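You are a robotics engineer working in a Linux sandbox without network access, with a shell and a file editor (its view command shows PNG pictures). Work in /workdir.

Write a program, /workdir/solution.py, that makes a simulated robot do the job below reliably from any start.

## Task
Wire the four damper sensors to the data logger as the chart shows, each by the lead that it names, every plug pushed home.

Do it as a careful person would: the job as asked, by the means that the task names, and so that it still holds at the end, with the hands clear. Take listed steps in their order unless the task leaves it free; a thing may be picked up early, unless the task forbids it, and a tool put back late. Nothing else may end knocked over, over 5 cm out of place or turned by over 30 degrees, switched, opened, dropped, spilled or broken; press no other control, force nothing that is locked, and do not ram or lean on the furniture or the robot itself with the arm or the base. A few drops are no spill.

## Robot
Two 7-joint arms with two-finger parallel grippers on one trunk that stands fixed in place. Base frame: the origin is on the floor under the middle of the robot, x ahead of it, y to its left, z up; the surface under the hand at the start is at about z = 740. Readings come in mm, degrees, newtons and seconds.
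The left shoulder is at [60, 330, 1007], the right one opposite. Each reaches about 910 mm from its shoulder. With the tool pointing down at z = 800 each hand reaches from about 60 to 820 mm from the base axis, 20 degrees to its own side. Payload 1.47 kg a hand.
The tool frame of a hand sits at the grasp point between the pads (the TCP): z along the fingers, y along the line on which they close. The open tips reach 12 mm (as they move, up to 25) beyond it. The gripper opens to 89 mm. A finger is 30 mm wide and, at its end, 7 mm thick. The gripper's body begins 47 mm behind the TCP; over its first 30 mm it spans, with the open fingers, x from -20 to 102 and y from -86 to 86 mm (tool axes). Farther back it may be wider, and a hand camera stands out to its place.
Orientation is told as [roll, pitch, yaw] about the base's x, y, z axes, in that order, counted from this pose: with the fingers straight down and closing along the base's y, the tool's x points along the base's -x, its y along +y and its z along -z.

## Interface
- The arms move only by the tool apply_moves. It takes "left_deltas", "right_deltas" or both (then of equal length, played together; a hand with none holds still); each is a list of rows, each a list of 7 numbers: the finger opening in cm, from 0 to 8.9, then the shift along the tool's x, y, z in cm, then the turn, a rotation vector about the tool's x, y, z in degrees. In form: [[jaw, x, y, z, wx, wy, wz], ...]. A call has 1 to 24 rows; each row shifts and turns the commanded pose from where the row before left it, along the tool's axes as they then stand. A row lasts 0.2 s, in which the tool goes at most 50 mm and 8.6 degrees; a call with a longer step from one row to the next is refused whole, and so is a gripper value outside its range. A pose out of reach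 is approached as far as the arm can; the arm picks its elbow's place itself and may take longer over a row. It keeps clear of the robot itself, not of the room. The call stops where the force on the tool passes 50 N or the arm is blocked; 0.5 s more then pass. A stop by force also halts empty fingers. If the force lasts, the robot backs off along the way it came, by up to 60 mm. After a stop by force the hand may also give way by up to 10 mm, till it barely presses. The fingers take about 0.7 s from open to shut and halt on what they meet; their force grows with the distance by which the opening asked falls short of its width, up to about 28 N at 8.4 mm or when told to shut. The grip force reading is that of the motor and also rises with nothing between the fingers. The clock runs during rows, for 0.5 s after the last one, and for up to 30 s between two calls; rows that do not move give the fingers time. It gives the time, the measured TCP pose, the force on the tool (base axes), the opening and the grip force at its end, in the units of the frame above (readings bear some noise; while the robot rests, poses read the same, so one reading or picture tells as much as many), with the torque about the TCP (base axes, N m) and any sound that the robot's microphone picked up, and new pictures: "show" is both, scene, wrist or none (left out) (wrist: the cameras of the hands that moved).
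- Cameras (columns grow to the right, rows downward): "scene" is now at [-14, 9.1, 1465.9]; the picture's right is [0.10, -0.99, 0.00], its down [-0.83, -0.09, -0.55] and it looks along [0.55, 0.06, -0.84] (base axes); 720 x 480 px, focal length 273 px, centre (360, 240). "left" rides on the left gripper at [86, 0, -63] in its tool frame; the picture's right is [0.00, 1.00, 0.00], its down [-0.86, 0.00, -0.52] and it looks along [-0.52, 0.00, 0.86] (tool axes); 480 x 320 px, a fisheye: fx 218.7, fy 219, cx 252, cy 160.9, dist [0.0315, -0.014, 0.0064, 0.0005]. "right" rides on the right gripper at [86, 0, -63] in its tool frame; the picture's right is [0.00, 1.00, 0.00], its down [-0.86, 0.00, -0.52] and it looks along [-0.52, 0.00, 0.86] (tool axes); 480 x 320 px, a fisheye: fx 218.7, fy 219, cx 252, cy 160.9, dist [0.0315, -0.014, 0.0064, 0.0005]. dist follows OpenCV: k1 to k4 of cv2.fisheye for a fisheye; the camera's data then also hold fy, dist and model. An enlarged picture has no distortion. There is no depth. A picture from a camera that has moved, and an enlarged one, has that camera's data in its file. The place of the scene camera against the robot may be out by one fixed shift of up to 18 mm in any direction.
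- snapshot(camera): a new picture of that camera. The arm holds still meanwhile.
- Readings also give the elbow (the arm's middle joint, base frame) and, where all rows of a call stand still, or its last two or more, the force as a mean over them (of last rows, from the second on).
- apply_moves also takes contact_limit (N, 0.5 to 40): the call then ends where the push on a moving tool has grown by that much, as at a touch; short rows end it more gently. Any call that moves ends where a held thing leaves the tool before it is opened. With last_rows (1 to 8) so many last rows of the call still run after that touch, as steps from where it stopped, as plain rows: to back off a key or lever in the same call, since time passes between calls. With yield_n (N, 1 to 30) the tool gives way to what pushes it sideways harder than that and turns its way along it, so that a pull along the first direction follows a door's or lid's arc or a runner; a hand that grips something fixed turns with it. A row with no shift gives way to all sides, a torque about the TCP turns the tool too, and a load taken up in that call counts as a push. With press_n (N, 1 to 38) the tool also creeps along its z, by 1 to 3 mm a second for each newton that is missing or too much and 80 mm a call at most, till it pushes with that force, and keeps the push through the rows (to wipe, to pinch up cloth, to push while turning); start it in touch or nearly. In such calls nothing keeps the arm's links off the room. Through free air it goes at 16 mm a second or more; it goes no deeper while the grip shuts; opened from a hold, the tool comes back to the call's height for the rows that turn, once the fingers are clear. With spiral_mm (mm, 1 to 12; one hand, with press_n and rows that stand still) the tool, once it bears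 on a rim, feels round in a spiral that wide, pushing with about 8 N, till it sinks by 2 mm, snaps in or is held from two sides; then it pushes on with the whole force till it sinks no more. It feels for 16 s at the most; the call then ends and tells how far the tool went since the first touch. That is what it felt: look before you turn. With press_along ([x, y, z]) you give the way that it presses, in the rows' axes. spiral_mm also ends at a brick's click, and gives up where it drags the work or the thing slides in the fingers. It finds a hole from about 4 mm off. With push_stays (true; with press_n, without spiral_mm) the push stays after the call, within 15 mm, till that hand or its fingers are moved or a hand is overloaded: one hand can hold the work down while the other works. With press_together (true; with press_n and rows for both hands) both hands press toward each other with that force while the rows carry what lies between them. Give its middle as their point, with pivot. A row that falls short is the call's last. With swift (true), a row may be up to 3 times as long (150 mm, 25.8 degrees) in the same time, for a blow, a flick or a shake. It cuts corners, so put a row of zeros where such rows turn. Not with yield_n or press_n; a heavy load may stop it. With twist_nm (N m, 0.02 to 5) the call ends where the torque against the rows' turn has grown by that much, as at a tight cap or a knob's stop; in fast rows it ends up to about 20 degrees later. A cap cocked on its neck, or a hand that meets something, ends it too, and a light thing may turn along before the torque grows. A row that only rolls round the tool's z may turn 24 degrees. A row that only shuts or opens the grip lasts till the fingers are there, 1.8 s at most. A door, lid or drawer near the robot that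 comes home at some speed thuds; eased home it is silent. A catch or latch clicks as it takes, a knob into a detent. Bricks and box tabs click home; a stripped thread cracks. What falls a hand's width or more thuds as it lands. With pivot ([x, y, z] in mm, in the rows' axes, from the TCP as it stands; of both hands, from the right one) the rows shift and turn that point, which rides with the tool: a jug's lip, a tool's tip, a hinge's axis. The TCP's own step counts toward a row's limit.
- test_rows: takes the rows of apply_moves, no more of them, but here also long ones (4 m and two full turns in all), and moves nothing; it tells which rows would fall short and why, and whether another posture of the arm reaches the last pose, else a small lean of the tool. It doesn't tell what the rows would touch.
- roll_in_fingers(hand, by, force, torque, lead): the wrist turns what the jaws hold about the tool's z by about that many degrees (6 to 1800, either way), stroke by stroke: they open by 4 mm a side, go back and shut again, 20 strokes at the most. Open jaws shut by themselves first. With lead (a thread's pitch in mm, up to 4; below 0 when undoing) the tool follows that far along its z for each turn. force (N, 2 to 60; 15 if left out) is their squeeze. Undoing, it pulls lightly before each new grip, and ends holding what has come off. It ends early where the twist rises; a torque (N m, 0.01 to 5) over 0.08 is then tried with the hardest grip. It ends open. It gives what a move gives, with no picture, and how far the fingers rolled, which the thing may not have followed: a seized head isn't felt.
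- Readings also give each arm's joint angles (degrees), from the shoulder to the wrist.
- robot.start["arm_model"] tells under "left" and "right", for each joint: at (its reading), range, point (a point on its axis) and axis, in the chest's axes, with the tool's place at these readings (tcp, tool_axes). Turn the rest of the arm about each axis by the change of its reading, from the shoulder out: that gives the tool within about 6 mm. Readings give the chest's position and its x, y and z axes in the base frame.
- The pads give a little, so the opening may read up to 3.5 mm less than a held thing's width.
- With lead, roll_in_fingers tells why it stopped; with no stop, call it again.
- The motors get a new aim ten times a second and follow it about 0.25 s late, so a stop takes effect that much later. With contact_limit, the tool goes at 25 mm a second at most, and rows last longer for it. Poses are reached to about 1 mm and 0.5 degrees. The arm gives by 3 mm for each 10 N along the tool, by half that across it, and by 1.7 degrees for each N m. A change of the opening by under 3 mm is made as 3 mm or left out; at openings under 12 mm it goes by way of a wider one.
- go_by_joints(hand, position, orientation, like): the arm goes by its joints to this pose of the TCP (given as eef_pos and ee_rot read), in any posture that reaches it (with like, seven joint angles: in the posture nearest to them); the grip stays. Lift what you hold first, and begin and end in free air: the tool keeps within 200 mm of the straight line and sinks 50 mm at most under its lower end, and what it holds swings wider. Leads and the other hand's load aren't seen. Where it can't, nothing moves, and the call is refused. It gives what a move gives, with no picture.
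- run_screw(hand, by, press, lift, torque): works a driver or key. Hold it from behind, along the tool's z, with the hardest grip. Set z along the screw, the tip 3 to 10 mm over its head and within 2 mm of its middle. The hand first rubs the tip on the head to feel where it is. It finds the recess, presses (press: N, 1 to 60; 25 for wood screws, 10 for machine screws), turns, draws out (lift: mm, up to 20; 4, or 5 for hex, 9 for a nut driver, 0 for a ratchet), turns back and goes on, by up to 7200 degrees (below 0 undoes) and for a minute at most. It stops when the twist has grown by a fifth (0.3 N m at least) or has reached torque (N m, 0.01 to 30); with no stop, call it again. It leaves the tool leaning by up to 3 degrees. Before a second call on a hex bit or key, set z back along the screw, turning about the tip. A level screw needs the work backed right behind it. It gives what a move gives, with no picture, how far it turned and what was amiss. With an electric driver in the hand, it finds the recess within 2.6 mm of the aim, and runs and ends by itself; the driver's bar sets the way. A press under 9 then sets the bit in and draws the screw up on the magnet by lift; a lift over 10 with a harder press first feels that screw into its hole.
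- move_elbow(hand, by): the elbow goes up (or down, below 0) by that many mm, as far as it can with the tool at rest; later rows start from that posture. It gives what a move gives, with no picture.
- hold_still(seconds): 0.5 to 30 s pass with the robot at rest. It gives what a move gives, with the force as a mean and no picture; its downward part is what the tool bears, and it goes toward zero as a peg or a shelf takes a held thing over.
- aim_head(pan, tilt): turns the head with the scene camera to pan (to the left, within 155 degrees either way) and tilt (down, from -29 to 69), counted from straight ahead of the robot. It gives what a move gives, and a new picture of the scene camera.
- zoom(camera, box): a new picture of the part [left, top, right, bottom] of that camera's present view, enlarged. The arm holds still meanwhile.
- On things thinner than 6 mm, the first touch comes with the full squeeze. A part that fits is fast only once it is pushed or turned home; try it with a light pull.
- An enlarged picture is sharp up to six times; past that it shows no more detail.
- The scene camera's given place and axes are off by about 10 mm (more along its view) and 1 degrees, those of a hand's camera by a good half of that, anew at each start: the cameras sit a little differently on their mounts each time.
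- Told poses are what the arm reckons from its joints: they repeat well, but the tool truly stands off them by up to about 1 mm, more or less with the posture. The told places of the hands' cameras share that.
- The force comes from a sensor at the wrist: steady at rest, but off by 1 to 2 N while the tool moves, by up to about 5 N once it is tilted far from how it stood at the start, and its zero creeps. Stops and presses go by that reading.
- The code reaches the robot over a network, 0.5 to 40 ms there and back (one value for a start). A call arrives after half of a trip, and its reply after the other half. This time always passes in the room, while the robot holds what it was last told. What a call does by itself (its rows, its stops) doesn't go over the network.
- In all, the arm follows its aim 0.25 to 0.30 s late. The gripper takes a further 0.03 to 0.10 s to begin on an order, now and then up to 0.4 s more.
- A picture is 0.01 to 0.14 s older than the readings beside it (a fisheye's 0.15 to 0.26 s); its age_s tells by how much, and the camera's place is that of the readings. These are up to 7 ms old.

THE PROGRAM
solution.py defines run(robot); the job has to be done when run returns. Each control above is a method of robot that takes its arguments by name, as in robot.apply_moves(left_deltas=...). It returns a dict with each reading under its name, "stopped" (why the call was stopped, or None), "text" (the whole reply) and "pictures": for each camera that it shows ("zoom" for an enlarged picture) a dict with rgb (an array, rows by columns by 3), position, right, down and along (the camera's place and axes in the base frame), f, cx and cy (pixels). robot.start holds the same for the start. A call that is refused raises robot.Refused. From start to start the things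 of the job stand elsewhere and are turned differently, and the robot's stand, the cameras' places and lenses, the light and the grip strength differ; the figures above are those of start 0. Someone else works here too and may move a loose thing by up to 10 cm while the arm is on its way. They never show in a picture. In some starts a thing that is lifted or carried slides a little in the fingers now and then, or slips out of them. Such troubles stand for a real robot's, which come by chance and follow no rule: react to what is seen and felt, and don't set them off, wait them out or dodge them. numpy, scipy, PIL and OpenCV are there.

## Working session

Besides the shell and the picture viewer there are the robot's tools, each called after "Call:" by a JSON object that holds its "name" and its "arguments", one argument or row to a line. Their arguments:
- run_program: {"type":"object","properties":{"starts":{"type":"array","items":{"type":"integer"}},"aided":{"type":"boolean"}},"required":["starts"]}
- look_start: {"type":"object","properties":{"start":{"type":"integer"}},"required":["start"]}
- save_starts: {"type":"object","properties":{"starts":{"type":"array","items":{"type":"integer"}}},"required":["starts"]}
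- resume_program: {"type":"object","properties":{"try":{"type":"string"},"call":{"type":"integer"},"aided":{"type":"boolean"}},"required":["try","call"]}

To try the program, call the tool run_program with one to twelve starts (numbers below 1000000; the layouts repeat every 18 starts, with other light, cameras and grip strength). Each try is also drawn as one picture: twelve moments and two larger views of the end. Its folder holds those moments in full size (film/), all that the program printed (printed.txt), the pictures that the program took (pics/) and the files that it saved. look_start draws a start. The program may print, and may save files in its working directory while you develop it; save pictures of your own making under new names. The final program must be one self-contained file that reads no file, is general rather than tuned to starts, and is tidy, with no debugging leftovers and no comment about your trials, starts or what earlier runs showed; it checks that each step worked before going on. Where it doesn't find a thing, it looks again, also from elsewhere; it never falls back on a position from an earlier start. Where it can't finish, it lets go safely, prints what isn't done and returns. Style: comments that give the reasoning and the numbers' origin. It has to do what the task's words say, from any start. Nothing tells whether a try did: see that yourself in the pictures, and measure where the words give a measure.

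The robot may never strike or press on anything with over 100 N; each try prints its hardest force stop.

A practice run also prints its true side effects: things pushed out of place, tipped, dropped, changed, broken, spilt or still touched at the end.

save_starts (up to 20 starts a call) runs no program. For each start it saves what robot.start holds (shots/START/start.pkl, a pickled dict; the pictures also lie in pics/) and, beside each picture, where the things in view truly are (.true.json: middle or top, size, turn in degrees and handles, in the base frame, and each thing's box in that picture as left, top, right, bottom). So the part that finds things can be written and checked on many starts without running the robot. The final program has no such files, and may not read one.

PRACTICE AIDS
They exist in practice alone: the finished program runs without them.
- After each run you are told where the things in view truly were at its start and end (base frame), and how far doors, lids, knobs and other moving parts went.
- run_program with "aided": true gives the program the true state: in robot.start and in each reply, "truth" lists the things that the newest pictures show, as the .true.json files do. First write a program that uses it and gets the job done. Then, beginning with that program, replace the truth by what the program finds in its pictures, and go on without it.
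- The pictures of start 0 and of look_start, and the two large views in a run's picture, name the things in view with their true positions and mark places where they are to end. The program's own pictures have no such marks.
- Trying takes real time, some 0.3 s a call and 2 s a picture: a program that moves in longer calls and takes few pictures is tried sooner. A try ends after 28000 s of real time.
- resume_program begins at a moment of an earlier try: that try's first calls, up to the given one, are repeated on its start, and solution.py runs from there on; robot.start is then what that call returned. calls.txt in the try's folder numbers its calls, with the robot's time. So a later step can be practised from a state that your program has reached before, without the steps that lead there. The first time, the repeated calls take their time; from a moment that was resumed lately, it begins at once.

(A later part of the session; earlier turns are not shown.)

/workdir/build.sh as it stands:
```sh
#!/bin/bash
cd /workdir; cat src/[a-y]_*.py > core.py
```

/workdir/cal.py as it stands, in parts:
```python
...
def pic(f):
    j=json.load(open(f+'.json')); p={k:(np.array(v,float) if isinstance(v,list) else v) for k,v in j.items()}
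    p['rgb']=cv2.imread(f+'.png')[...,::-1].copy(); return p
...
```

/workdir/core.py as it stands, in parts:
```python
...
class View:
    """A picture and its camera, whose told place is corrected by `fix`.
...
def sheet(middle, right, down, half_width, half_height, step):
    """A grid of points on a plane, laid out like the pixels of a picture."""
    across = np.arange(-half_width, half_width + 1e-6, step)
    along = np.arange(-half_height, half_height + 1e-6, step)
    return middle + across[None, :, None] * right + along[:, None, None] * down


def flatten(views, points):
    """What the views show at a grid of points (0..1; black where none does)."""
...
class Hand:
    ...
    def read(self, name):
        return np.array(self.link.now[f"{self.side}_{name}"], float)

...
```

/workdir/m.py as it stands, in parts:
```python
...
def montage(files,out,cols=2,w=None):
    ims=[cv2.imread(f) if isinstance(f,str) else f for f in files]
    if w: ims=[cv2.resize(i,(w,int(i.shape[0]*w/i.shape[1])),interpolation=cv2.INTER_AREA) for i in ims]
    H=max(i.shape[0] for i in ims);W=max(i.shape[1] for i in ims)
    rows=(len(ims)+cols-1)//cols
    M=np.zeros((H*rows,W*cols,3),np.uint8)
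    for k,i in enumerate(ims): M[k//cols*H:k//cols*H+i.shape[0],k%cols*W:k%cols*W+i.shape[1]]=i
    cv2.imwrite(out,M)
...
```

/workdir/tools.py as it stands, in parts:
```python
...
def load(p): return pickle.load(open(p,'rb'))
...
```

```bash
cd /workdir && cat src/e_job.py
```

```text
# ------------------------------------------------------------------- the job

class Grasp:
    """A hand's pose for taking a plug from above, `s` along it, its tips `gap` over the floor."""

    def __init__(self, plug, floor, s=BODY_MIDDLE, jaw=26.0, gap=1.4):
        self.plug, self.s, self.jaw, self.gap = plug, s, jaw, gap
        # A slope under 5 degrees is within the error of measuring.
        self.angles = (0, np.clip(plug.pitch, -30, 30) if abs(plug.pitch) > 5 else 0, plug.yaw)
        self.axes = tool_axes(*self.angles)
        self.position = plug.at(s) - GRIP_DEPTH * self.axes[:, 2]
        lowest = self.outline()[:, 2].min()
        if plug.middle[2] < floor + BODY_WIDTH / 2 + 2.5 or lowest < floor + gap:
            self.position = self.position + (floor + gap - lowest) * Z

    def outline(self):
        return self.position + gripper_outline(self.jaw) @ self.axes.T

    def covers(self, points, margin):
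        """Which points lie, seen from above, under or between the open fingertips."""
        way = heading(self.plug.yaw)
        offset = points - self.plug.at(self.s)
        return ((np.abs(offset @ way) < FINGER_HALF_WIDTH + margin)
                & (np.abs(offset @ np.cross(Z, way)) < self.jaw / 2 + FINGER_THICKNESS + margin))

    def lack_of_room(self, rig):
        """How much farther from the boxes the plug would have to lie, with 3 mm to spare."""
        points = self.outline()
        low = points[(points[:, 2] < BOX_TOP + 1) & rig.abreast(points)]
        return rig.depth(low).max(initial=-np.inf) + 3


class Job:
    def __init__(self, robot):
        self.link = Link(robot)
        self.hands = [Hand(self.link, side) for side in ("left", "right")]
        self.scene = self.rig = self.plan = None
        self.scene_fix = np.zeros(6)
        self.colour_of = {}             # socket: colour of the lead that belongs in it
        self.entered = set()            # sockets with their plug in them
        self.home = set()               # those in which it was felt to be home
        self.failures = dict.fromkeys(range(len(SOCKET_Y)), 0)

    # ---- getting to know the place

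    def overview(self, point, half_width):
        return View(self.link.zoom("scene", self.scene, point, half_width), self.scene_fix)

    def prepare(self):
        for hand in self.hands:
            hand.park()
        # Another aim of the head gives another view, should the first not do.
        for pan, tilt in ((0, 50), (0, 42), (10, 52), (-10, 52)):
            try:
                self.scene_fix = np.zeros(6)
                self.scene = View(self.link.call("aim_head", pan=pan, tilt=tilt)["pictures"]["scene"])
                return self.study_rig()
            except Trouble as trouble:
                print("looking again:", trouble)
                for hand in self.hands:
                    hand.park()
        raise Trouble("the rig and its chart could not be made out")

    def study_rig(self):
        guess = find_logger(self.overview(np.array([540, 0, SOCKET_Z]), 540))
        fronts = [self.overview(guess + y * Y, 190) for y in (280, 0, -280)]
        seen = find_sockets(fronts, guess)
        # The chart stands on the bench behind the rig and is 420 wide.
        wiring = read_chart(self.overview(guess + 250 * X + 165 * Z, 420), fronts, seen)
        self.colour_of = {socket: colour for colour, pair in wiring.items() for socket in pair}
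        for colour, (sensor, channel) in wiring.items():
            print(f"{colour} lead: sensor {SENSORS.index(sensor) + 1} from the left to CH {CHANNELS.index(channel) + 1}")
        ends = [self.measure_socket(hand, seen[k]) for hand, k in zip(self.hands, (0, -1))]
        if abs(np.linalg.norm(ends[0] - ends[1]) - np.ptp(SOCKET_Y)) > 10:
            raise Trouble("the outer sockets are not where they seemed to be")
        self.rig = Rig(*ends)
        self.scene_fix = camera_fix(fronts[1], self.rig.sockets, fronts[1].project(seen), 12, 1)
        self.scene = self.scene.fixed(self.scene_fix)
        print("    rig", self.rig.middle.round(1), round(self.rig.yaw, 2), np.linalg.norm(ends[0] - ends[1]).round(1), "scene fix", self.scene_fix.round(1))  #DBG

    def measure_socket(self, hand, rough):
        """The scene camera may be out by 25 mm, so a hand camera looks at the socket from near by."""
        hand.jaw = SPREAD_JAW
        for back in (120, 170):         # over bare bench, against which the black fingers stand out
            hand.move((rough - back * X + 75 * Z, (0, 0, 0)))
            try:
                hand.calibrate()
                break
            except Trouble as trouble:
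                print("looking again:", trouble)
        else:
            raise Trouble(f"the {hand.side} camera could not be checked")
        hand.move((rough - 85 * X + 60 * Z, (0, 0, 0)))
        view = hand.look(rough, 45)
        # The socket's height is known, and its size tells whether the plane is the right one.
        socket = rough
        for reach in (40, 4):
            socket = find_socket(view, socket, X, reach)
            if socket is None:
                raise Trouble("a socket is not where it seemed to be")
            socket = view.slide_to(socket, SOCKET_Z * Z)
        hand.park()
        return socket

    def survey(self):
        """The loose plugs; also notes which sockets have their plug in them."""
        middle = self.rig.middle - 130 * self.rig.inward + (TABLE_Z + BODY_WIDTH / 2 - SOCKET_Z) * Z
        views = [self.overview(middle + y * Y, 320) for y in (270, -270)]
        self.plan = Plan(views, middle, 600, 290, 1.0)
        loose = self.plan.plugs(self.rig)
        self.entered = set()
        for socket, colour in self.colour_of.items():
            seated = self.rig.seated(colour, socket)
            view = views[int(seated.middle[1] < middle[1])]
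            plug, match = fit_plug([view], seated, (3, 1.5, 1, 2, 2, 2))
            if match > 0.45 and np.linalg.norm(plug.middle - seated.middle) < 10:
                self.entered.add(socket)
                loose = [other for other in loose if other.colour != colour or np.linalg.norm(
                    view.slide_to(other.at(BODY_MIDDLE), plug.middle) - plug.at(BODY_MIDDLE)) > 12]
                print("      in %d: %.2f" % (socket, match), (plug.middle - seated.middle).round(1))  #DBG
        self.home &= self.entered
        for plug in loose: self.note("loose", plug)  #DBG
        return loose

    def note(self, text, plug):  #DBG
        T = [np.array(t["centre"]) for t in self.link.truth if t["name"] == plug.colour + " plug"]  #DBG
        err = (plug.middle - min(T, key=lambda c: np.linalg.norm(c - plug.middle))).round(1) if T else ""  #DBG
        print("      %s %s" % (text, plug.colour), plug.middle.round(1), "d %.0f yaw %.0f pitch %.1f" % (-self.rig.depth(plug.middle), plug.yaw, plug.pitch), "err", err)  #DBG

    # ---- choosing what to do next

    def choose(self, loose):
        """The loose plug to take next and its socket, or None."""
        options = []
        for colour in HUES:
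            sockets = [k for k in sorted(self.colour_of) if self.colour_of[k] == colour and k not in self.entered]
            plugs = sorted([plug for plug in loose if plug.colour == colour][:len(sockets)], key=lambda p: -p.middle[1])
            if len(plugs) == 1:         # the nearer socket, if the lead's other end is not in sight
                sockets.sort(key=lambda k: np.linalg.norm(self.rig.sockets[k] - plugs[0].middle))
            for plug, socket in zip(plugs, sockets):
                # Plugs near the boxes go first, before other leads arch over them.
                cost = -self.rig.depth(plug.middle) + 300 * self.failures[socket]
                # So does an end whose move gives the lead slack, rather than drag its other end.
                cost += 200 * any(np.linalg.norm(other.middle - self.rig.sockets[socket]) > LEAD_SPAN
                                  for other in plugs if other is not plug)
                cost += 150 * (self.best_grasp(plug, self.plan, loose)[1] > 0)
                if self.failures[socket] < 5:
                    options.append((cost, socket, plug))
        return min(options, default=(None, None, None))[1:]

    def best_grasp(self, plug, plan, plugs):
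        """The grasp that keeps best clear of other leads, and the mm2 of them that are still in its way."""
        floor = self.rig.floor_under(plug.middle)
        near = np.linalg.norm(plan.points[..., :2] - plug.middle[:2], axis=2) < 50
        points = plan.points[near & (plan.leads > 0)]
        view = max(plan.views, key=lambda view: unit(plug.middle - view.eye) @ unit(view.sight))
        body = cv2.convexHull(np.float32(view.project(plug.middle + PLUG_PARTS[2][1] * [1.1, 1.25, 1.25] @ plug.axes.T)))
        own_cable = np.linalg.norm(points - plug.at(-36), axis=1) < 11
        points = points[~own_cable & np.array([cv2.pointPolygonTest(body, uv, False) < 0 for uv in view.project(points)], bool)]
        others = [other.at(s) for other in plugs for s in range(-21, 22, 3)
                  if np.linalg.norm(other.middle - plug.middle) > 8]
        options = []
        for s, jaw in ((s, jaw) for s in (BODY_MIDDLE, -8, -13) for jaw in (26.0, 21.0)):
            grasp = Grasp(plug, floor, s, jaw)
            in_way = grasp.covers(points, 0.5).sum() * plan.step ** 2
            if in_way > 6:              # the tips then stay over the cables that lie on the bench
                grasp = Grasp(plug, floor, s, jaw, CABLE_WIDTH + 0.9)
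            else:
                in_way = 0
            grasp.blockers = [point for point in others if grasp.covers(point, BODY_WIDTH / 2)]
            in_way += 1000 * bool(grasp.blockers)
            options.append((in_way + 2000 * (grasp.lack_of_room(self.rig) > 0) + len(options), in_way, grasp))
        _, in_way, grasp = min(options, key=lambda option: option[0])
        return grasp, in_way

    def hand_for(self, plug, socket):
        """The hand that has to turn least, of those that reach both the plug and its socket."""
        grasp = Grasp(plug, self.rig.floor_under(plug.middle))
        before = self.rig.sockets[socket] - 20 * self.rig.inward + GRIP_DEPTH * Z
        for hand in sorted(self.hands, key=lambda hand: abs(hand.unwound(plug.yaw)) - 0.2 * hand.outward * before[1]):
            above = (grasp.position + 95 * Z, grasp.angles)
            if hand.reaches(above, (grasp.position, grasp.angles), above, (before, (0, 0, self.rig.yaw))):
                return hand
        raise Trouble(f"no hand reaches the {plug.colour} plug")

    # ---- taking a plug

    def inspect(self, hand, plug, yaw):
        """The plug's exact pose from two views 60 mm apart, a plan of what lies round it, and the plugs there."""
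        height = self.rig.floor_under(plug.middle) + TRAVEL_Z - TABLE_Z
        aside = 60 * self.rig.inward * (-1 if self.rig.depth(plug.middle) > -150 else 1)
        views = []
        for offset in (aside, 0):
            place = np.append(plug.at(BODY_MIDDLE)[:2], height) + offset
            rise = [(np.append(hand.position[:2], height), hand.angles)] * int(hand.position[2] < height - 10)
            hand.move(*rise, (place, (0, 0, yaw)))
            views.append(hand.look(plug.middle, 60))
            plan = Plan(views[-1:], plug.middle, 62, 62, 0.5)
            plugs = plan.plugs(self.rig)
            mine = [other for other in plugs if other.colour == plug.colour]
            if not mine:
                raise Trouble(f"the {plug.colour} plug is no longer where it was")
            if len(views) == 1:
                plug = min(mine, key=lambda other: np.linalg.norm(other.middle - plug.middle))
                self.note("first", plug)  #DBG
        last = min(mine, key=lambda other: np.linalg.norm(other.middle - plug.middle))
        # The two lines of sight cross at the plug's true height.
        rays = [unit(seen.middle - view.eye) for seen, view in zip((plug, last), views)]
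        reach = np.linalg.lstsq(np.column_stack([rays[0], -rays[1]]), views[1].eye - views[0].eye, rcond=None)[0]
        plug, match = fit_plug(views, Plug(plug.colour, views[1].eye + reach[1] * rays[1], last.axes), (2, 2, 2, 8, 10, 4))
        self.note("stereo %.2f" % match, plug)  #DBG
        if match < 0.45:
            raise Trouble(f"the {plug.colour} plug could not be measured")
        return plug, plan, [other for other in plugs if other is not last]

    def slide(self, hand, plug, way):
        """Draw a plug along the bench under the shut fingertips, pressing lightly on its top.

        Facing the boxes the gripper is only 20 mm deep, so it gets at plugs
        that lie too near them to be taken.  The plug lags by a fifth of the way.
        """
        direction, angles = unit(way), (0, 0, self.rig.yaw)
        body = plug.at(BODY_MIDDLE)
        place = body - 6 * direction
        place -= max(self.rig.depth(place) + 23, 0) * self.rig.inward
        lead = (place - body) @ direction           # how far the fingers start ahead of the plug
        length = min(np.linalg.norm(way) / 0.8, max(5 * (FINGER_HALF_WIDTH + 2 - lead), 25))
        top = body[2] + BODY_WIDTH / 2 + TIP
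        hand.jaw = 0.0
        hand.move((np.append(place[:2], hand.position[2]), angles), (np.append(place[:2], top + 18), angles))
        if not hand.feel(np.append(place[:2], top - 5), angles) or hand.position[2] > top + 5:
            raise Trouble(f"the fingers did not come down on the {plug.colour} plug")
        print("    slide", length, "lead %.1f" % lead, "touch %.1f" % (hand.position[2] - top))  #DBG
        count = int(np.ceil(length / 5))
        hand.play([hand.row(direction * length / count @ hand.axes)] * count, press_n=3)
        hand.shift(16 * Z)
        return Plug(plug.colour, plug.middle + 0.8 * length * direction, plug.axes)

    def clear_boxes(self, plug):
        """Slide a plug out until the gripper has room to take it."""
        hand = self.hands[int(plug.middle[1] < 0)]
        try:
            for _ in range(4):
                plug, _, _ = self.inspect(hand, plug, self.rig.yaw)
                lack = Grasp(plug, self.rig.floor_under(plug.middle)).lack_of_room(self.rig)
                if lack <= 0:
                    return
                goal = plug.middle - (lack + 12) * self.rig.inward
                plug = self.slide(hand, plug, goal - plug.middle)
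                if np.linalg.norm(plug.middle - goal) < 3:
                    return
        finally:
            self.let_go(hand)

    def take(self, hand, plug):
        """Grip a plug by the flats of its body, the pin pointing away from the camera."""
        for _ in range(3):
            hand.jaw = 26.0
            plug, plan, others = self.inspect(hand, plug, plug.yaw)
            grasp, in_way = self.best_grasp(plug, plan, others)
            lack = grasp.lack_of_room(self.rig)
            print("    grasp s", grasp.s, "jaw", grasp.jaw, "gap", grasp.gap, "in way", in_way, "lack %.0f" % lack, np.round(grasp.angles))  #DBG
            if lack > 0:
                plug = self.slide(hand, plug, -(lack + 15) * self.rig.inward)
            elif grasp.blockers:
                away = plug.at(grasp.s) - np.mean(grasp.blockers, axis=0)
                across = np.cross(Z, heading(plug.yaw))
                way = 25 * across * np.sign(away @ across)
                if self.rig.depth(plug.middle + way) > -70:
                    raise Trouble(f"another plug lies too near the {plug.colour} one")
                plug = self.slide(hand, plug, way)
            else:
                break
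        else:
            raise Trouble(f"the {plug.colour} plug does not come free")
        hand.jaw = grasp.jaw
        down = grasp.axes[:, 2]
        hand.move((grasp.position - 70 * down, grasp.angles), (grasp.position - 28 * down, grasp.angles), within=1.5)
        hand.feel(grasp.position, grasp.angles, 3)
        short = (grasp.position - hand.position) @ down
        # The tips have to come past the plug's axis to hold it.
        if (hand.position + TIP * down - plug.middle) @ down < 0.5:
            raise Trouble(f"something lies in the way of the {plug.colour} plug")
        width = hand.grip(0.0)
        print("    gripped", width, "short %.1f" % short, hand.read("finger_force"))  #DBG
        if abs(width - BODY_WIDTH) > 1.6:           # a cable pinched as well would add 4 mm
            hand.grip(grasp.jaw)
            raise Trouble(f"the {plug.colour} plug is not gripped cleanly")
        return grasp

    # ---- plugging it in

    def held(self, hand, plug):
        """Measure the held plug, which is thought to be at `plug`; also gives the picture."""
        view = hand.look(hand.position + hand.axes @ [-8, 0, GRIP_DEPTH], 34)
        for spread in ((5, 0.5, 3, 1, 10, 1), (2, 0.5, 2, 1, 5, 1)):
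            plug, match = fit_plug([view], plug, spread)
        self.note("held %.2f %s" % (match, ((plug.middle - hand.position) @ hand.axes).round(1)), plug)  #DBG
        if not hand.holding or match < 0.5:
            raise Trouble(f"the {plug.colour} plug has slipped")
        return plug, view

    def insert(self, hand, grasp, socket):
        rig, colour, inward = self.rig, grasp.plug.colour, self.rig.inward
        # The plug in the tool's axes; the fingers have drawn it to their middle and squared it.
        offset = (grasp.plug.middle - hand.position) @ hand.axes * [1, 0, 1]
        lie = np.diag([-1.0, 1.0, -1.0])
        angles = (0, 0, rig.yaw)

        def for_tip(place):
            return place - tool_axes(*angles) @ (offset + PIN_TIP * lie[:, 0])

        hole = rig.sockets[socket]
        height = max(TRAVEL_Z, hand.position[2] + 40)
        hand.move((np.append(hand.position[:2], height), hand.angles),
                  (np.append(for_tip(hole - 45 * inward)[:2], TRAVEL_Z), angles), pace=30)
        print("    carried", hand.read("contact_force"), hand.read("gripper_width"))  #DBG
        for attempt in range(4):
            if not hand.holding:
                raise Trouble(f"the {colour} plug has slipped out")
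            # With the pin on the box 8 mm under the socket, the camera sees both,
            # in one plane: their offset is then free of the camera's errors.
            hand.move((for_tip(hole - 25 * inward - 8 * Z), angles), (for_tip(hole - 11 * inward - 8 * Z), angles), pace=25)
            touched = hand.feel(for_tip(hole + 9 * inward - 8 * Z), angles)
            hand.play([hand.row()])
            plug, view = self.held(hand, Plug(colour, hand.position + hand.axes @ offset, hand.axes @ lie))
            offset, lie = (plug.middle - hand.position) @ hand.axes, hand.axes.T @ plug.axes
            tip = plug.at(PIN_TIP)
            found = find_socket(view, view.slide_to(hole, tip, inward), inward, 7) if touched else None
            print("    touched", touched, hand.read("contact_force"), "tip", (tip - hole).round(1), "found", None if found is None else (found - hole).round(1))  #DBG
            hand.shift(-4 * inward)
            slope = angles[1] - plug.pitch          # the tool's pitch that would level the plug
            # Leaning toward the box by over 6 degrees, the fingers would touch it.
            if not -25 < slope < 14:
                raise Trouble(f"the {colour} plug has turned in the fingers")
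            if abs(min(slope, 6) - angles[1]) > 2.5:
                angles = (0, min(slope, 6), rig.yaw)
            if not touched or abs(rig.depth(tip)) > 7:
                continue
            if found is None:
                found = hole + rig.depth(tip) * inward
            hand.move((for_tip(found - 4 * inward), angles), pace=10, within=0.7)
            depth = (hand.position - for_tip(found)) @ inward
            if self.push(hand, socket, depth, plug=Plug(colour, found - 17 * inward, hand.axes @ lie)):
                return
            hand.shift(-8 * inward)
        raise Trouble(f"the {colour} plug does not find its socket")

    def push(self, hand, socket, depth, plug):
        """Push straight till the plug is home; tells whether the pin went in.

        The arm gives by about 0.5 mm for each N, so it is driven in short steps
        and its measured travel is watched.  The pin meets a rising force, snaps
        in some 2 mm before the end, and then goes no farther.
        """
        inward, start, rest = self.rig.inward, hand.position, hand.read("contact_force")
        first, sent, snapped, step = depth, np.zeros(3), False, (5 - min(depth, 0)) * self.rig.inward
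        for _ in range(16):
            reply = hand.shift(step)
            sent, before = sent + step, depth
            depth = first + (hand.position - start) @ inward
            force = hand.read("contact_force") - rest
            thrust = -force @ inward
            was_snapped, snapped = snapped, snapped or "snap" in str(reply.get("heard"))
            print("      push %.1f" % depth, force.round(1), reply.get("heard") or "", hand.read("gripper_width"))  #DBG
            halted = depth - before < 0.7 and (was_snapped or depth > PIN_LENGTH - 0.7)
            if reply["stopped"] or halted or thrust > 38 or depth > PIN_LENGTH + 2 or (thrust > 12 and depth < 1):
                break
            # Giving way to the side force keeps the pin from jamming.
            step = 3 * inward + (force + thrust * inward) / 6
        hand.shift(hand.position - start - sent + 0.5 * inward)     # takes the load off
        if depth < 2:
            return False
        self.entered.add(socket)
        hand.play([hand.row()])
        now, _ = self.held(hand, plug)
        print("    pushed %.1f" % depth, "snap", snapped, "vs", (now.middle - plug.middle).round(1), hand.read("contact_force"))  #DBG
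        if depth > PIN_LENGTH - 1 and snapped:
            self.home.add(socket)
        return True

    def press_home(self, socket):
        """Take a plug that is in its socket, but not felt to be home, by its back and push it again."""
        hand = self.hands[int(self.rig.sockets[socket][1] < 0)]
        seated, angles = self.rig.seated(self.colour_of[socket], socket), (0, 0, self.rig.yaw)
        try:
            hand.jaw = 26.0
            hand.move((np.append(seated.at(-45)[:2], TRAVEL_Z), angles), (seated.at(-25) + 50 * Z, angles))
            plug, match = fit_plug([hand.look(seated.middle, 40)], seated, (4, 2, 1, 2, 5, 3))
            self.note("sticking %.2f" % match, plug)  #DBG
            if match < 0.45:
                raise Trouble(f"the {seated.colour} plug is not in its socket")
            place = plug.at(-10) + GRIP_DEPTH * Z
            hand.move((place + 25 * Z, angles), within=1)
            hand.feel(place, angles, 3)
            if abs(hand.grip(0.0) - BODY_WIDTH) > 3.5:
                raise Trouble(f"the {seated.colour} plug is not gripped cleanly")
            self.push(hand, socket, self.rig.depth(plug.at(PIN_TIP)), plug)
        finally:
            self.let_go(hand, socket)

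    def lay_down(self, hand):
        """Put the held plug on the clearest bit of bench near by, well out from the boxes."""
        points = self.plan.points
        room = cv2.distanceTransform(1 - self.plan.leads, cv2.DIST_L2, 5) * self.plan.step
        fit = np.minimum(room, 40) - 0.1 * np.linalg.norm(points - hand.position, axis=2)
        fit[np.abs(self.rig.depth(points) + 160) > 60] = -np.inf
        place, angles = points[peak(fit)] + GRIP_DEPTH * Z, (0, 0, hand.angles[2])
        back = hand.position - max(self.rig.depth(hand.position) + 60, 0) * self.rig.inward
        hand.move((back, hand.angles), (np.append(back[:2], max(back[2], TRAVEL_Z)), angles),
                  (np.append(place[:2], TRAVEL_Z), angles), (place + 35 * Z, angles), pace=30)
        hand.feel(place, angles, 3)

    def let_go(self, hand, socket=None):
        """Leave a held plug in its socket or on the bench, and park the hand."""
        if hand.holding:
            if socket not in self.entered:
                self.lay_down(hand)
            hand.grip(26.0)
        hand.park()

    def connect(self, plug, socket):
        hand = self.hand_for(plug, socket)
        try:
            self.insert(hand, self.take(hand, plug), socket)
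        finally:
            self.let_go(hand, socket)

    def wire(self):
        """One step at a time, each after a new look at the bench: the leads move each other."""
        slid = 0
        for _ in range(45):
            loose = self.survey()
            print("  t", self.link.now["time_s"], "entered", self.entered, "home", self.home)  #DBG
            if len(self.home) == len(SOCKET_Y):
                return
            unsure = [k for k in self.entered - self.home if self.failures[k] < 5]
            cramped = [plug for plug in loose
                       if Grasp(plug, self.rig.floor_under(plug.middle), jaw=21.0).lack_of_room(self.rig) > 0]
            socket, plug = self.choose(loose)
            try:
                if unsure:
                    socket = unsure[0]
                    self.failures[socket] += 1
                    self.press_home(socket)
                elif cramped and slid < 12:
                    socket, slid = None, slid + 1
                    print("  sliding out", min(cramped, key=lambda plug: self.rig.depth(plug.middle)).colour)  #DBG
                    self.clear_boxes(min(cramped, key=lambda plug: self.rig.depth(plug.middle)))
                elif plug:
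                    print("  taking", plug.colour, socket)  #DBG
                    self.connect(plug, socket)
                else:
                    return
            except Trouble as trouble:
                print("trying again:", trouble)
                if socket is not None:
                    self.failures[socket] += 1


def run(robot):
    job = Job(robot)
    try:
        job.prepare()
        job.wire()
    except Trouble as trouble:
        print("stopped:", trouble)
    for socket in range(len(SOCKET_Y)):
        if socket not in job.home:
            print(f"not done: socket {socket + 1} from the left has no plug pushed home")
    if len(job.home) == len(SOCKET_Y):
        print("all four leads are plugged in and pushed home")
```

```bash
cd /workdir && cat t6.py cal.py m.py lay.py; ls sv sv/0 runs | head -80; nproc
```

```text
from core import *
import core,pickle,time
np.set_printoptions(precision=1,suppress=True,linewidth=170)
for s in range(18):
    pic,o,T=pickle.load(open(f'sv/{s}/002_over.pkl','rb')); v=View(pic); base=View(pickle.load(open(f'sv/{s}/001_base.pkl','rb'))[0])
    tiles=[View(pickle.load(open(f'sv/{s}/00{i}_rig.pkl','rb'))[0]) for i in (3,4,5)]
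    S=find_sockets(tiles,find_logger(v)); rig=Rig(S[0],S[-1]); t=time.time()
    b=Plan([v],np.array([rig.middle[0]-120,0,747.5]),600,300,1.0); P=b.plugs(rig)
    print(s,len(P),round(time.time()-t,1))
    print('    ',' '.join('%s(%.0f,%.0f,%.0f|%.0f)'%(p.colour[0],-rig.depth(p.middle),p.middle[1]-rig.middle[1],p.middle[2],p.yaw) for p in sorted(P,key=lambda p:p.colour)))
import json,glob,pickle,numpy as np,cv2,re
import core as C
from core import View,tool_axes
np.set_printoptions(suppress=True,precision=2,linewidth=160)
def pic(f):
    j=json.load(open(f+'.json')); p={k:(np.array(v,float) if isinstance(v,list) else v) for k,v in j.items()}
    p['rgb']=cv2.imread(f+'.png')[...,::-1].copy(); return p
def mount(n,side):
    s=pickle.load(open(f'shots/{n}/start.pkl','rb')); p=s['pictures'][side]; A=tool_axes(*s[side+'_ee_rot'])
    return (p['position']-np.array(s[side+'_eef_pos']))@A, np.array([p['right'],p['down'],p['along']])@A
def tool(p,m):
    K=np.array([p['right'],p['down'],p['along']]); A=K.T@m[1]
    U,_,Vt=np.linalg.svd(A); A=U@Vt
    return p['position']-A@m[0],A
if __name__=='__main__':
  for n in (1,7,8,17):
    for side in ('left','right'): print(n,side,mount(n,side)[0],mount(n,side)[1][2])
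  truth={1:(560,-50),7:(510,0),8:(510,0)}
  for n in (1,7,8):
    fs=[f[:-5] for f in sorted(glob.glob(f'runs/012_start{n}/pics/*_zoom.json'))]
    hs=[f for f in fs if json.load(open(f+'.json'))['position'][2]<1200][:4]
    for side,(a,b),k in (('left',hs[:2],0),('right',hs[2:],-1)):
        m=mount(n,side); p=pic(a); P,A=tool(p,m); v=View(p,np.zeros(6),A); px=C.finger_corners(v)
        for corner in ([15,36.5,20.8],[15,38,20.8],[14,38,20.8],[15,38,22]):
            c=np.array(corner); cs=P+np.array([c*[1,-1,1],c])@A.T
            fix=C.camera_fix(v,cs,px,6,.6)
            q=pic(b); Q,B=tool(q,m); w=View(q,fix,B)
            s=np.array([truth[n][0],truth[n][1]+330*(1 if k==0 else -1),785.]); g=s
            for r in (12,4):
                g=C.find_socket(w,g,C.X,r); g=w.slide_to(g,785*C.Z)
            print(n,side,corner,fix,'err',g-s)
import sys,cv2,numpy as np
def montage(files,out,cols=2,w=None):
    ims=[cv2.imread(f) if isinstance(f,str) else f for f in files]
    if w: ims=[cv2.resize(i,(w,int(i.shape[0]*w/i.shape[1])),interpolation=cv2.INTER_AREA) for i in ims]
    H=max(i.shape[0] for i in ims);W=max(i.shape[1] for i in ims)
    rows=(len(ims)+cols-1)//cols
    M=np.zeros((H*rows,W*cols,3),np.uint8)
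    for k,i in enumerate(ims): M[k//cols*H:k//cols*H+i.shape[0],k%cols*W:k%cols*W+i.shape[1]]=i
    cv2.imwrite(out,M)
if __name__=='__main__': montage(sys.argv[4:],sys.argv[1],int(sys.argv[2]),int(sys.argv[3]) or None)
from core import *
import pickle
from m import montage
ims=[]
for s in range(18):
    pic,o,T=pickle.load(open(f'sv/{s}/002_over.pkl','rb')); v=View(pic)
    g=find_logger(v)
    im=(flatten([v],sheet(np.array([g[0]-120,g[1],747.5]),-Y,-X,480,190,2))*255).astype(np.uint8)[...,::-1].copy()
    cv2.putText(im,'%d x%.0f'%(s,g[0]),(3,18),0,.6,(255,255,255),2); ims.append(im)
montage(ims,'v/a.png',3)
runs:
002_start1
003_start1
004_start1
005_start0
005_start1
005_start10
005_start11
005_start2
005_start3
005_start4
005_start5
005_start6
005_start7
005_start8
005_start9
006_start12
006_start13
006_start14
006_start15
006_start16
006_start17
007_start1
008_start1
009_start1
010_start1
011_start1
012_start1
012_start17
012_start7
012_start8
013_start11

sv:
0
1
10
11
12
13
14
15
16
17
2
3
4
5
6
7
8
9

sv/0:
001_base.pkl
001_base.png
002_over.pkl
002_over.png
003_rig.pkl
003_rig.png
004_rig.pkl
004_rig.png
005_rig.pkl
005_rig.png
006_chart.pkl
006_chart.png
calls.txt
film
film.png
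pics
printed.txt
solution.py
2
```

```bash
cd /workdir && ./build.sh && python3 t6.py 2>&1 | grep -v seen; python3 lay.py
```

```text
0 8 1.2
     b(-22,98,836|40) b(149,-357,747|-92) g(103,339,747|95) g(27,-181,748|-80) r(65,308,747|82) r(169,-204,748|-101) y(107,245,748|83) y(90,-277,747|-88)
1 8 1.1
     b(147,381,748|100) b(22,-140,748|-89) g(32,199,747|96) g(75,-330,748|-90) r(158,231,748|88) r(167,-303,747|-91) y(92,240,748|84) y(112,-296,747|-92)
2 8 1.6
     b(132,-175,748|-85) b(167,356,747|94) g(114,-315,747|-94) g(51,215,748|83) r(82,-159,748|-99) r(109,367,747|106) y(18,-249,749|-83) y(112,268,748|84)
3 8 1.2
     b(221,221,748|90) b(209,-312,747|-88) g(30,381,748|89) g(44,-152,747|-91) r(134,372,748|88) r(152,-160,747|-92) y(118,-361,747|-90) y(111,172,748|89)
4 8 1.3
     b(26,129,747|80) b(79,-389,747|-87) g(26,306,749|88) g(48,-219,748|-104) r(88,221,748|102) r(95,-294,747|-89) y(117,133,747|96) y(24,-381,746|-79)
5 8 1.2
     b(225,-247,747|-89) b(231,294,748|90) g(84,256,748|93) g(64,-283,748|-91) r(119,-332,748|-99) r(27,183,748|103) y(100,343,747|90) y(161,-190,748|-106)
6 8 1.3
     b(197,-368,746|-96) b(138,158,748|83) g(24,219,748|91) g(39,-305,748|-87) r(124,274,748|90) r(124,-254,747|-90) y(10,292,748|94) y(8,-234,748|-88)
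7 8 1.1
     b(222,208,748|90) b(211,-326,747|-88) g(94,222,748|93) g(111,-312,747|-93) r(193,327,748|96) r(136,-203,748|-84) y(78,385,747|94) y(32,-147,748|-86)
8 8 1.2
     b(224,360,747|95) b(173,-176,747|-83) g(31,-376,748|-91) g(36,167,747|91) r(77,-347,747|-95) r(147,181,748|99) y(85,357,749|89) y(118,-176,748|-86)
9 8 1.2
     b(239,255,748|89) b(236,-290,748|-89) g(78,257,747|93) g(15,-280,748|-85) r(40,-368,747|-80) r(146,170,748|100) y(49,378,747|96) y(20,-161,748|-83)
10 8 1.2
     b(39,183,749|80) b(147,-356,748|-98) g(60,384,748|96) g(27,-167,747|-87) r(182,215,748|87) r(205,-334,748|-94) y(103,274,749|90) y(116,-276,747|-85)
11 8 2.2
     b(230,289,747|94) b(187,-250,748|-85) g(36,216,748|103) g(74,-307,747|-88) r(136,326,748|102) r(23,-197,748|-85) y(134,181,747|91) y(115,-359,747|-88)
12 8 1.2
     b(211,-144,748|-80) b(178,404,748|100) g(32,-301,749|-92) g(102,259,748|110) r(228,364,749|93) r(140,-192,747|-82) y(32,380,749|97) y(16,-187,748|-87)
13 8 1.2
     b(113,312,748|79) b(215,-218,748|-100) g(41,213,748|79) g(67,-324,748|-90) r(79,391,747|94) r(38,-146,748|-86) y(82,-405,747|-89) y(89,134,747|91)
14 8 1.1
     b(93,352,747|80) b(177,-172,747|-98) g(13,191,748|87) g(62,-337,747|-93) r(139,145,747|91) r(138,-387,747|-91) y(35,353,747|90) y(28,-174,748|-91)
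15 8 1.4
     b(129,-365,747|-94) b(92,170,748|85) g(21,-317,748|-86) g(53,196,747|63) r(130,260,748|86) r(159,-278,746|-94) y(65,378,747|94) y(28,-128,747|-47)
16 8 1.7
     b(102,280,748|93) b(92,-261,747|-90) g(102,370,748|102) g(32,-167,748|-84) r(168,214,748|86) r(191,-323,747|-93) y(127,142,748|107) y(25,-387,747|-82)
17 8 2.0
     b(225,287,747|90) b(204,-259,747|-87) g(25,282,748|88) g(76,-265,747|-98) r(151,-197,748|-89) r(153,350,748|90) y(116,-319,748|-91) y(101,230,748|89)
```

View /workdir/v/a.png

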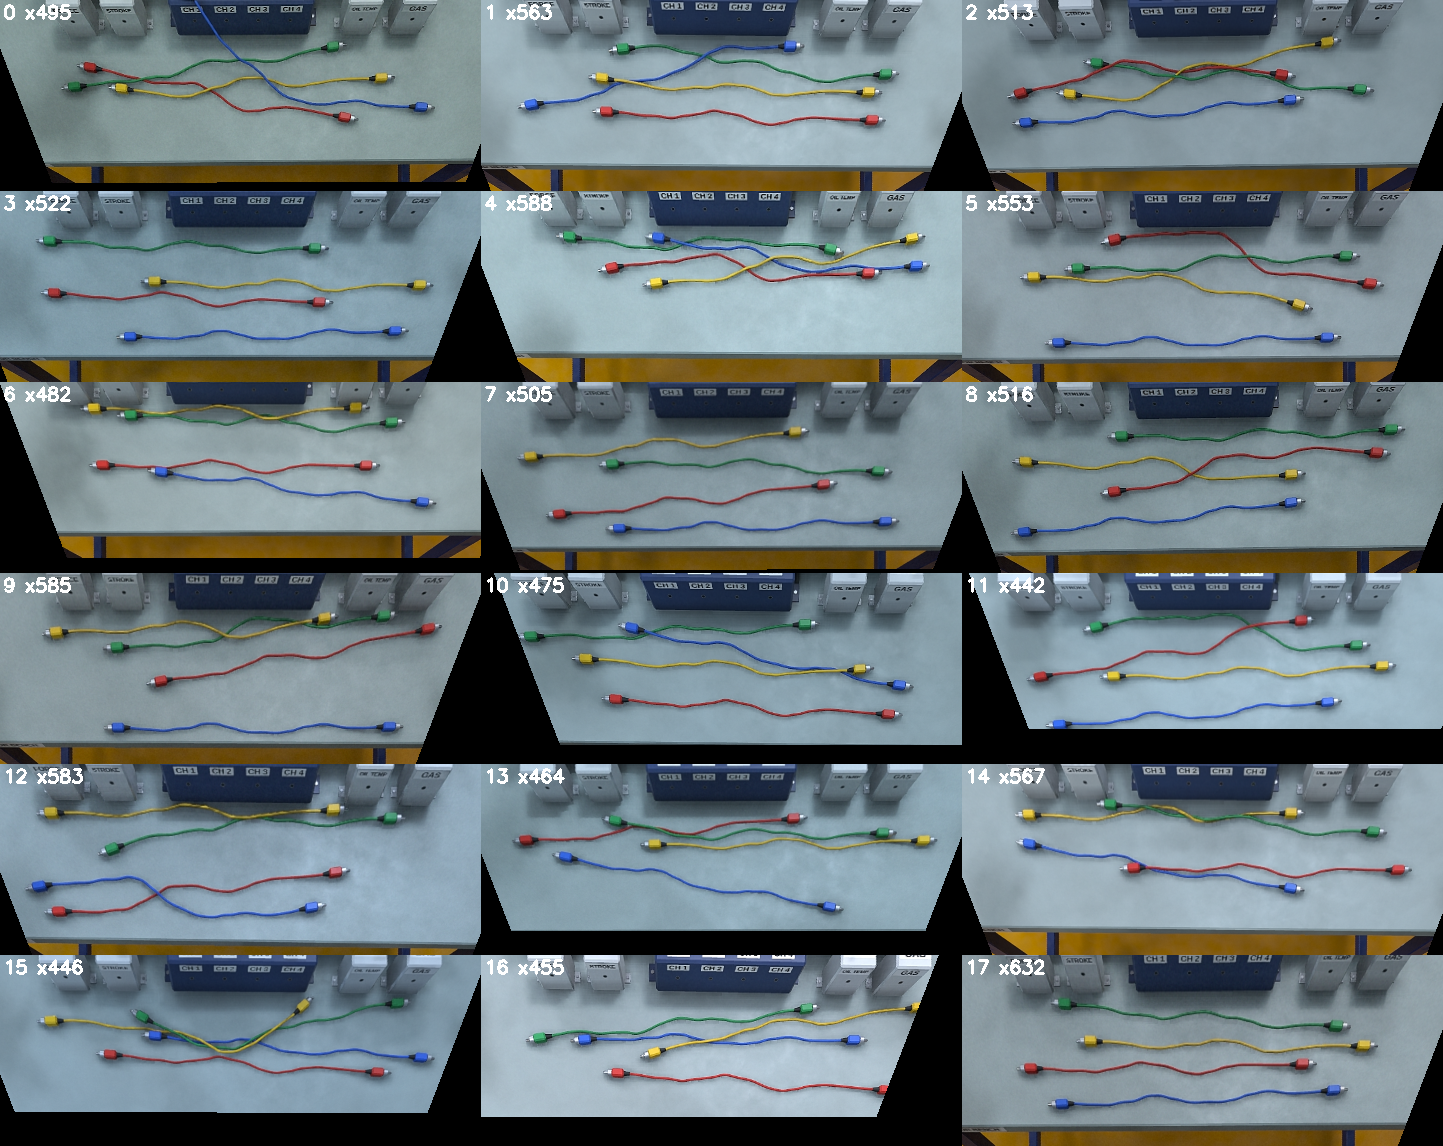

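```bash
cd /workdir && grep -v "seen\|loose\|  in [0-9]" runs/012_start8/printed.txt | cut -c1-170 | head -150
```

```text
yellow lead: sensor 1 from the left to CH 2
blue lead: sensor 2 from the left to CH 4
green lead: sensor 3 from the left to CH 1
red lead: sensor 4 from the left to CH 3
    left fix [-4.23  6.13  9.81 -0.53  0.06  0.37] 60.0
      socket score 0.70
      socket score 0.81
    right fix [-3.04  1.05  2.66 -0.5  -0.01  0.56] 60.0
      socket score 0.42
      socket score 0.80
    rig [505.9   0.  785. ] 0.24 662.0 scene fix [-7.1 -3.9  3.9 -0.   0.3 -0.7]
  t 26.6 entered set() home set()
  sliding out green
      first green [471.6 167.7 747. ] d 34 yaw 91 pitch -0.1 err [-2.4  0.7 -0. ]
      stereo 1.08 green [475.3 167.5 743. ] d 30 yaw 91 pitch -0.2 err [ 1.3  0.5 -4. ]
    slide 61.864574323779514 lead -6.0 touch 3.9
  t 48.4 entered set() home set()
  sliding out green
      first green [ 477.5 -373.1  748. ] d 30 yaw -90 pitch 0.3 err [-1.5 -1.1  1. ]
      stereo 1.06 green [ 478.1 -372.9  747.4] d 29 yaw -90 pitch -0.0 err [-0.9 -0.9  0.4]
    slide 62.195053013587064 lead -6.0 touch -0.5
  t 70.4 entered set() home set()
  taking yellow 3
      first yellow [ 391.9 -173.9  748. ] d 115 yaw -87 pitch -0.6 err [-1.1  1.1  1. ]
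      stereo 1.09 yellow [ 392.6 -174.6  746.3] d 114 yaw -87 pitch -1.5 err [-0.4  0.4 -0.7]
    grasp s -3.0 jaw 26.0 gap 1.4 in way 0 lack -46 [  0.   0. -87.]
    gripped 15.1 short -0.4 27.6
    carried [0.  0.  0.1] 14.9
      held 0.92 [-2.2 -1.  18.6] yellow [481.8  30.  778.2] d 24 yaw -0 pitch -1.0 err [-1.2 -1.   0.2]
      socket score 0.79
    touched True [-0.5  0.1 -0.1] tip [ 3.  -1.1 -6.4] found [ 3.  -0.6 -1.6]
      miss 1.5 twist 0.1
      miss 0.9 twist 0.4
      push 0.3 [-9.2 -3.2  4.2]  14.9
      push 0.4 [-15.1  -5.5   6.7]  14.9
      held 0.94 [-2.1 -1.  18.7] yellow [482.   30.7 775.8] d 24 yaw -0 pitch -1.3 err [-1.  -1.3 -0.2]
      socket score 0.87
    touched True [-0.5  0.1  0. ] tip [ 3.3 -0.4 -8.6] found [ 3.3 -0.8 -1.7]
      push 0.2 [-9.  -2.4  3.2]  14.9
      push 0.1 [-14.3  -3.8   5.2]  14.9
      held 0.93 [-2.1 -1.  18.6] yellow [481.9  30.6 776.8] d 24 yaw -0 pitch -1.1 err [-1.1 -1.4 -0.2]
      socket score 0.88
    touched True [-0.3  0.1  0.2] tip [ 3.1 -0.6 -7.7] found [ 3.1 -0.8 -1.6]
      miss 0.9 twist 0.4
      push 2.7 [-6.8 -3.3  5.5]  14.9
      push 3.8 [-9.  -2.5  5.4]  14.9
      push 4.6 [-12.8  -2.9   5.2]  14.9
      push 5.4 [-15.9  -3.5   5.2]  14.9
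      push 8.9 [-13.8  -1.6   2.8] snap 14.9
      push 9.9 [-17.   -2.5   4. ]  14.9
      push 10.0 [-20.9  -2.1   4.1]  14.9
      held 0.98 [-2.9 -1.1 19.3] yellow [492.1  30.3 784.1] d 14 yaw -1 pitch -2.1 err [-0.9 -0.7 -0.9]
    pushed 10.0 snap True vs [0.2 0.1 0.7] [-2.6 -0.2  1.1]
  t 136.0 entered {3} home {3}
  taking green 2
      first green [436.8 164.6 748.2] d 68 yaw 100 pitch 0.3 err [-0.2 -0.4  1.2]
      stereo 1.10 green [438.  166.  745.3] d 67 yaw 100 pitch -0.9 err [ 1.   1.  -1.7]
    grasp s -8 jaw 21.0 gap 1.4 in way 0 lack 1 [  0.   0. 100.]
    slide 20.260245937986774 lead -6.0 touch 1.4
      first green [424.5 164.7 745.4] d 81 yaw 102 pitch -0.2 err [ 0.5  1.7 -1.6]
      stereo 1.09 green [424.5 164.7 745.4] d 81 yaw 102 pitch -1.1 err [ 0.5  1.7 -1.6]
    grasp s -13 jaw 21.0 gap 1.4 in way 0 lack -11 [  0.   0. 102.]
    gripped 14.9 short -0.5 27.7
    carried [ 0.2  0.3 -0.3] 15.1
      held 0.84 [-13.6  -0.7  20.9] green [484.3  92.4 777.1] d 21 yaw 0 pitch -0.1 err [ 1.3  0.4 -2.9]
      socket score 0.86
    touched True [ 0.   0.1 -0.2] tip [ 5.8 -0.4 -7.9] found [ 5.8  0.3 -3.8]
      miss 0.8 twist 0.4
      push 0.6 [-9.1  0.9  4.5]  15.1
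      push 0.7 [-13.7   0.3   5.3]  15.1
      held 0.82 [-14.4  -0.2  20.9] green [485.1  93.5 776.6] d 20 yaw -0 pitch -2.6 err [ 2.1  0.5 -2.4]
      socket score 0.63
    touched True [ 0.   0.6 -0.4] tip [ 6.6  0.3 -7.2] found [ 6.6  0.4 -4.3]
      push 1.1 [-8.4  0.   4. ]  14.9
      push 1.2 [-15.1   2.4   7.2]  14.9
      push 1.4 [-19.5   1.7   7.7]  14.9
      push 1.5 [-24.7   2.3   8.5]  15.1
      push 6.0 [-20.4   0.1   5.5]  14.9
      push 9.9 [-17.3  -1.    1. ] snap 14.9
      push 10.0 [-23.    1.4   3.8]  14.9
      held 0.88 [-14.4  -0.2  21.1] green [494.5  93.2 781.4] d 11 yaw 0 pitch -1.1 err [ 1.5  0.2 -3.6]
    pushed 10.0 snap True vs [-0.6 -0.1  0.7] [-2.5 -0.4 -2.3]
  t 205.1 entered {2, 3} home {2, 3}
  taking yellow 0
      first yellow [413.9 363.4 747.5] d 90 yaw 105 pitch 0.5 err [-0.1  0.4  0.5]
      stereo 1.08 yellow [414.7 364.7 745.2] d 90 yaw 105 pitch -1.8 err [ 0.7  1.7 -1.8]
    grasp s -3.0 jaw 26.0 gap 1.4 in way 0 lack -19 [  0.   0. 105.]
    gripped 15.1 short -0.5 28.5
    carried [ 0.   0.6 -0.3] 15.1
      held 0.84 [-6.3 -0.2 22. ] yellow [485.9 331.5 776.2] d 19 yaw 1 pitch -1.2 err [ 2.9  0.5 -3.8]
      socket score 0.89
    touched True [ 0.   0.3 -0.4] tip [ 8.3 -0.1 -8.2] found [ 8.3 -1.6 -4.5]
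      held 0.90 [-7.8 -0.  23.2] yellow [487.  331.3 774.8] d 18 yaw 1 pitch -1.2 err [ 4.   0.3 -4.2]
    touched False [-2.7  0.6 -0.9] tip [ 9.5 -0.3 -9.6] found None
      held 0.87 [-7.9 -0.1 23.1] yellow [487.3 331.4 776.8] d 17 yaw 1 pitch -1.8 err [ 4.3  0.4 -4.2]
    touched False [-1.1  0.5 -0.6] tip [ 9.8  0.  -7.4] found None
      held 0.90 [-8.  -0.1 23.2] yellow [487.1 331.6 777.2] d 17 yaw 2 pitch -1.9 err [ 4.1  0.6 -4.8]
    touched False [ 0.3  0.1 -0.1] tip [ 9.6  0.4 -6.9] found None
trying again: the yellow plug does not find its socket
  t 260.7 entered {2, 3} home {2, 3}
  taking green 6
      first green [ 439.9 -353.4  748.4] d 67 yaw -92 pitch -1.3 err [-1.1  0.6  1.4]
      stereo 1.07 green [ 440.6 -354.1  746.9] d 67 yaw -92 pitch -1.4 err [-0.4 -0.1 -0.1]
    grasp s -3.0 jaw 21.0 gap 5.2 in way 1057.75 lack -1 [  0.   0. -92.]
trying again: another plug lies too near the green one
  t 273.8 entered {2, 3} home {2, 3}
  taking blue 1
      first blue [287.7 361.4 747. ] d 217 yaw 85 pitch 0.9 err [1.7 0.4 0. ]
      stereo 1.07 blue [286.8 363.2 743.3] d 218 yaw 85 pitch -1.2 err [ 0.8  2.2 -3.7]
    grasp s -3.0 jaw 26.0 gap 1.4 in way 0 lack -153 [ 0.  0. 85.]
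    gripped 14.9 short -0.6 28.2
    carried [0.3 0.5 0. ] 15.1
      held 0.43 [-4.   0.1 22.2] blue [486.1 232.3 777.6] d 19 yaw 0 pitch -0.9 err [ 3.1  0.3 -4.4]
trying again: the blue plug has slipped
  t 308.2 entered {2, 3} home {2, 3}
  taking blue 5
      first blue [ 336.8 -165.6  747.6] d 170 yaw -71 pitch 0.7 err [-0.2  0.4  0.6]
      stereo 1.07 blue [ 336.6 -166.4  746. ] d 170 yaw -71 pitch -1.2 err [-0.4 -0.4 -1. ]
    grasp s -3.0 jaw 26.0 gap 1.4 in way 0 lack -101 [  0.   0. -71.]
    gripped 15.1 short -0.6 27.9
    carried [0.1 0.4 0.3] 15.1
      held 0.80 [-2.8 -0.6 19.9] blue [483.7 -93.  777.1] d 23 yaw 1 pitch -2.2 err [ 0.7 -0.  -1.9]
      socket score 0.64
    touched True [-0.2  0.3  0.3] tip [ 4.4  0.6 -6.9] found [ 4.4 -0.6 -2.7]
      miss 0.8 twist 0.2
      push 0.5 [-8.6 -1.6  4.6]  14.9
      push 0.8 [-13.3  -2.3   5.5]  14.9
      held 0.71 [-2.9 -0.5 20.1] blue [483.8 -93.5 775.9] d 23 yaw 1 pitch -3.3 err [ 0.8 -0.5 -2.1]
      socket score 0.69
    touched True [0.1 0.4 0.1] tip [ 4.4  0.1 -7.6] found [ 4.4 -0.8 -2.5]
      push 2.5 [-5.9 -0.4  3.9]  14.9
      push 3.5 [-9.4 -0.8  4.4]  14.9
      push 4.2 [-13.6  -1.3   6.6]  14.9
      push 4.9 [-16.4  -1.5   6.4]  14.9
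      push 7.5 [-16.7   0.    4. ]  14.9
      push 9.6 [-18.7   0.1   3.5] snap 14.9
      push 9.6 [-22.   -0.2   3.6]  14.9
      held 0.87 [-4.2 -0.9 20.7] blue [494.3 -93.6 782.9] d 12 yaw 1 pitch -2.2 err [ 1.3 -0.6 -3.1]
    pushed 9.6 snap True vs [0.6 0.3 0.4] [-2.4  0.6 -1.4]
  t 358.9 entered {2, 3, 5} home {2, 3, 5}
  taking red 4
      first red [289.6 179.2 747.7] d 216 yaw 120 pitch 1.5 err [ 2.6  0.2 -0.3]
      stereo 1.12 red [287.4 181.2 744.2] d 218 yaw 119 pitch -0.9 err [ 0.4  2.2 -3.8]
    grasp s -13 jaw 21.0 gap 5.2 in way 152.0 lack -132 [  0.   0. 119.]
trying again: something lies in the way of the red plug
  t 376.8 entered {2, 3, 5} home {2, 3, 5}
  taking yellow 0
      first yellow [407.4 350.2 748.3] d 97 yaw 19 pitch 1.3 err [-2.6  0.2  1.3]
      stereo 1.10 yellow [411.7 350.9 743.8] d 93 yaw 20 pitch -1.9 err [ 1.7  0.9 -3.2]
    grasp s -3.0 jaw 26.0 gap 1.4 in way 0 lack -52 [ 0.  0. 20.]
```

```bash
cd /workdir && cat > surveys.py <<'E'
"""montage of the scene surveys of a run, flattened"""
import sys,json,glob
from cal import pic
from core import *
from m import montage
d=sys.argv[1]; cols=int(sys.argv[2]) if len(sys.argv)>2 else 3
fs=[f[:-5] for f in sorted(glob.glob(d+'/pics/*_zoom.json'),key=lambda f:int(f.split('/')[-1].split('_')[0]))]
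sc=[f for f in fs if json.load(open(f+'.json'))['position'][2]>1300][5:]
import re
t=open(d+'/printed.txt').read(); m=re.search(r'rig \[ *([-\d.]+) +([-\d.]+)',t); x,y=float(m[1]),float(m[2])
ims=[]
for a,b in zip(sc[::2],sc[1::2]):
    im=(flatten([View(pic(a)),View(pic(b))],sheet(np.array([x-110,y,747.5]),-Y,-X,480,200,2))*255).astype(np.uint8)[...,::-1].copy()
    cv2.putText(im,a.split('/')[-1][:-5],(3,18),0,.6,(255,255,255),2); ims.append(im)
if len(sys.argv)>3: ims=[ims[int(k)] for k in sys.argv[3:]]
montage(ims[:18],'v/a.png',cols)
E
for s in 7 1 17; do grep "taking\|sliding\|trying" runs/012_start$s/printed.txt | tr '\n' ';' | cut -c1-900; echo; done; python3 surveys.py runs/012_start7; cp v/a.png v/b.png; python3 surveys.py runs/012_start1
```

```text
  sliding out yellow;  sliding out yellow;trying again: the yellow plug is no longer where it was;  sliding out yellow;trying again: the yellow plug is no longer where it was;  sliding out yellow;trying again: the yellow plug is no longer where it was;  sliding out yellow;trying again: the yellow plug is no longer where it was;  sliding out yellow;trying again: the yellow plug is no longer where it was;  sliding out yellow;trying again: the yellow plug is no longer where it was;  sliding out yellow;trying again: the yellow plug is no longer where it was;  sliding out yellow;trying again: the yellow plug is no longer where it was;  sliding out yellow;trying again: the yellow plug is no longer where it was;  sliding out yellow;trying again: the yellow plug is no longer where it was;  sliding out yellow;trying again: the yellow plug is no longer where it was;  taking yellow 3;trying again: 

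  sliding out green;  sliding out blue;trying again: the blue plug is no longer where it was;  sliding out blue;trying again: the blue plug is no longer where it was;  sliding out blue;trying again: the blue plug is no longer where it was;  sliding out blue;trying again: the blue plug is no longer where it was;  sliding out blue;trying again: the blue plug is no longer where it was;  sliding out blue;trying again: the blue plug is no longer where it was;  sliding out blue;trying again: the blue plug is no longer where it was;  sliding out blue;trying again: the blue plug is no longer where it was;  sliding out blue;trying again: the blue plug is no longer where it was;  sliding out blue;trying again: the blue plug is no longer where it was;  sliding out blue;trying again: the blue plug is no longer where it was;  taking green 6;trying again: the green plug does not find its socket;  taki
```

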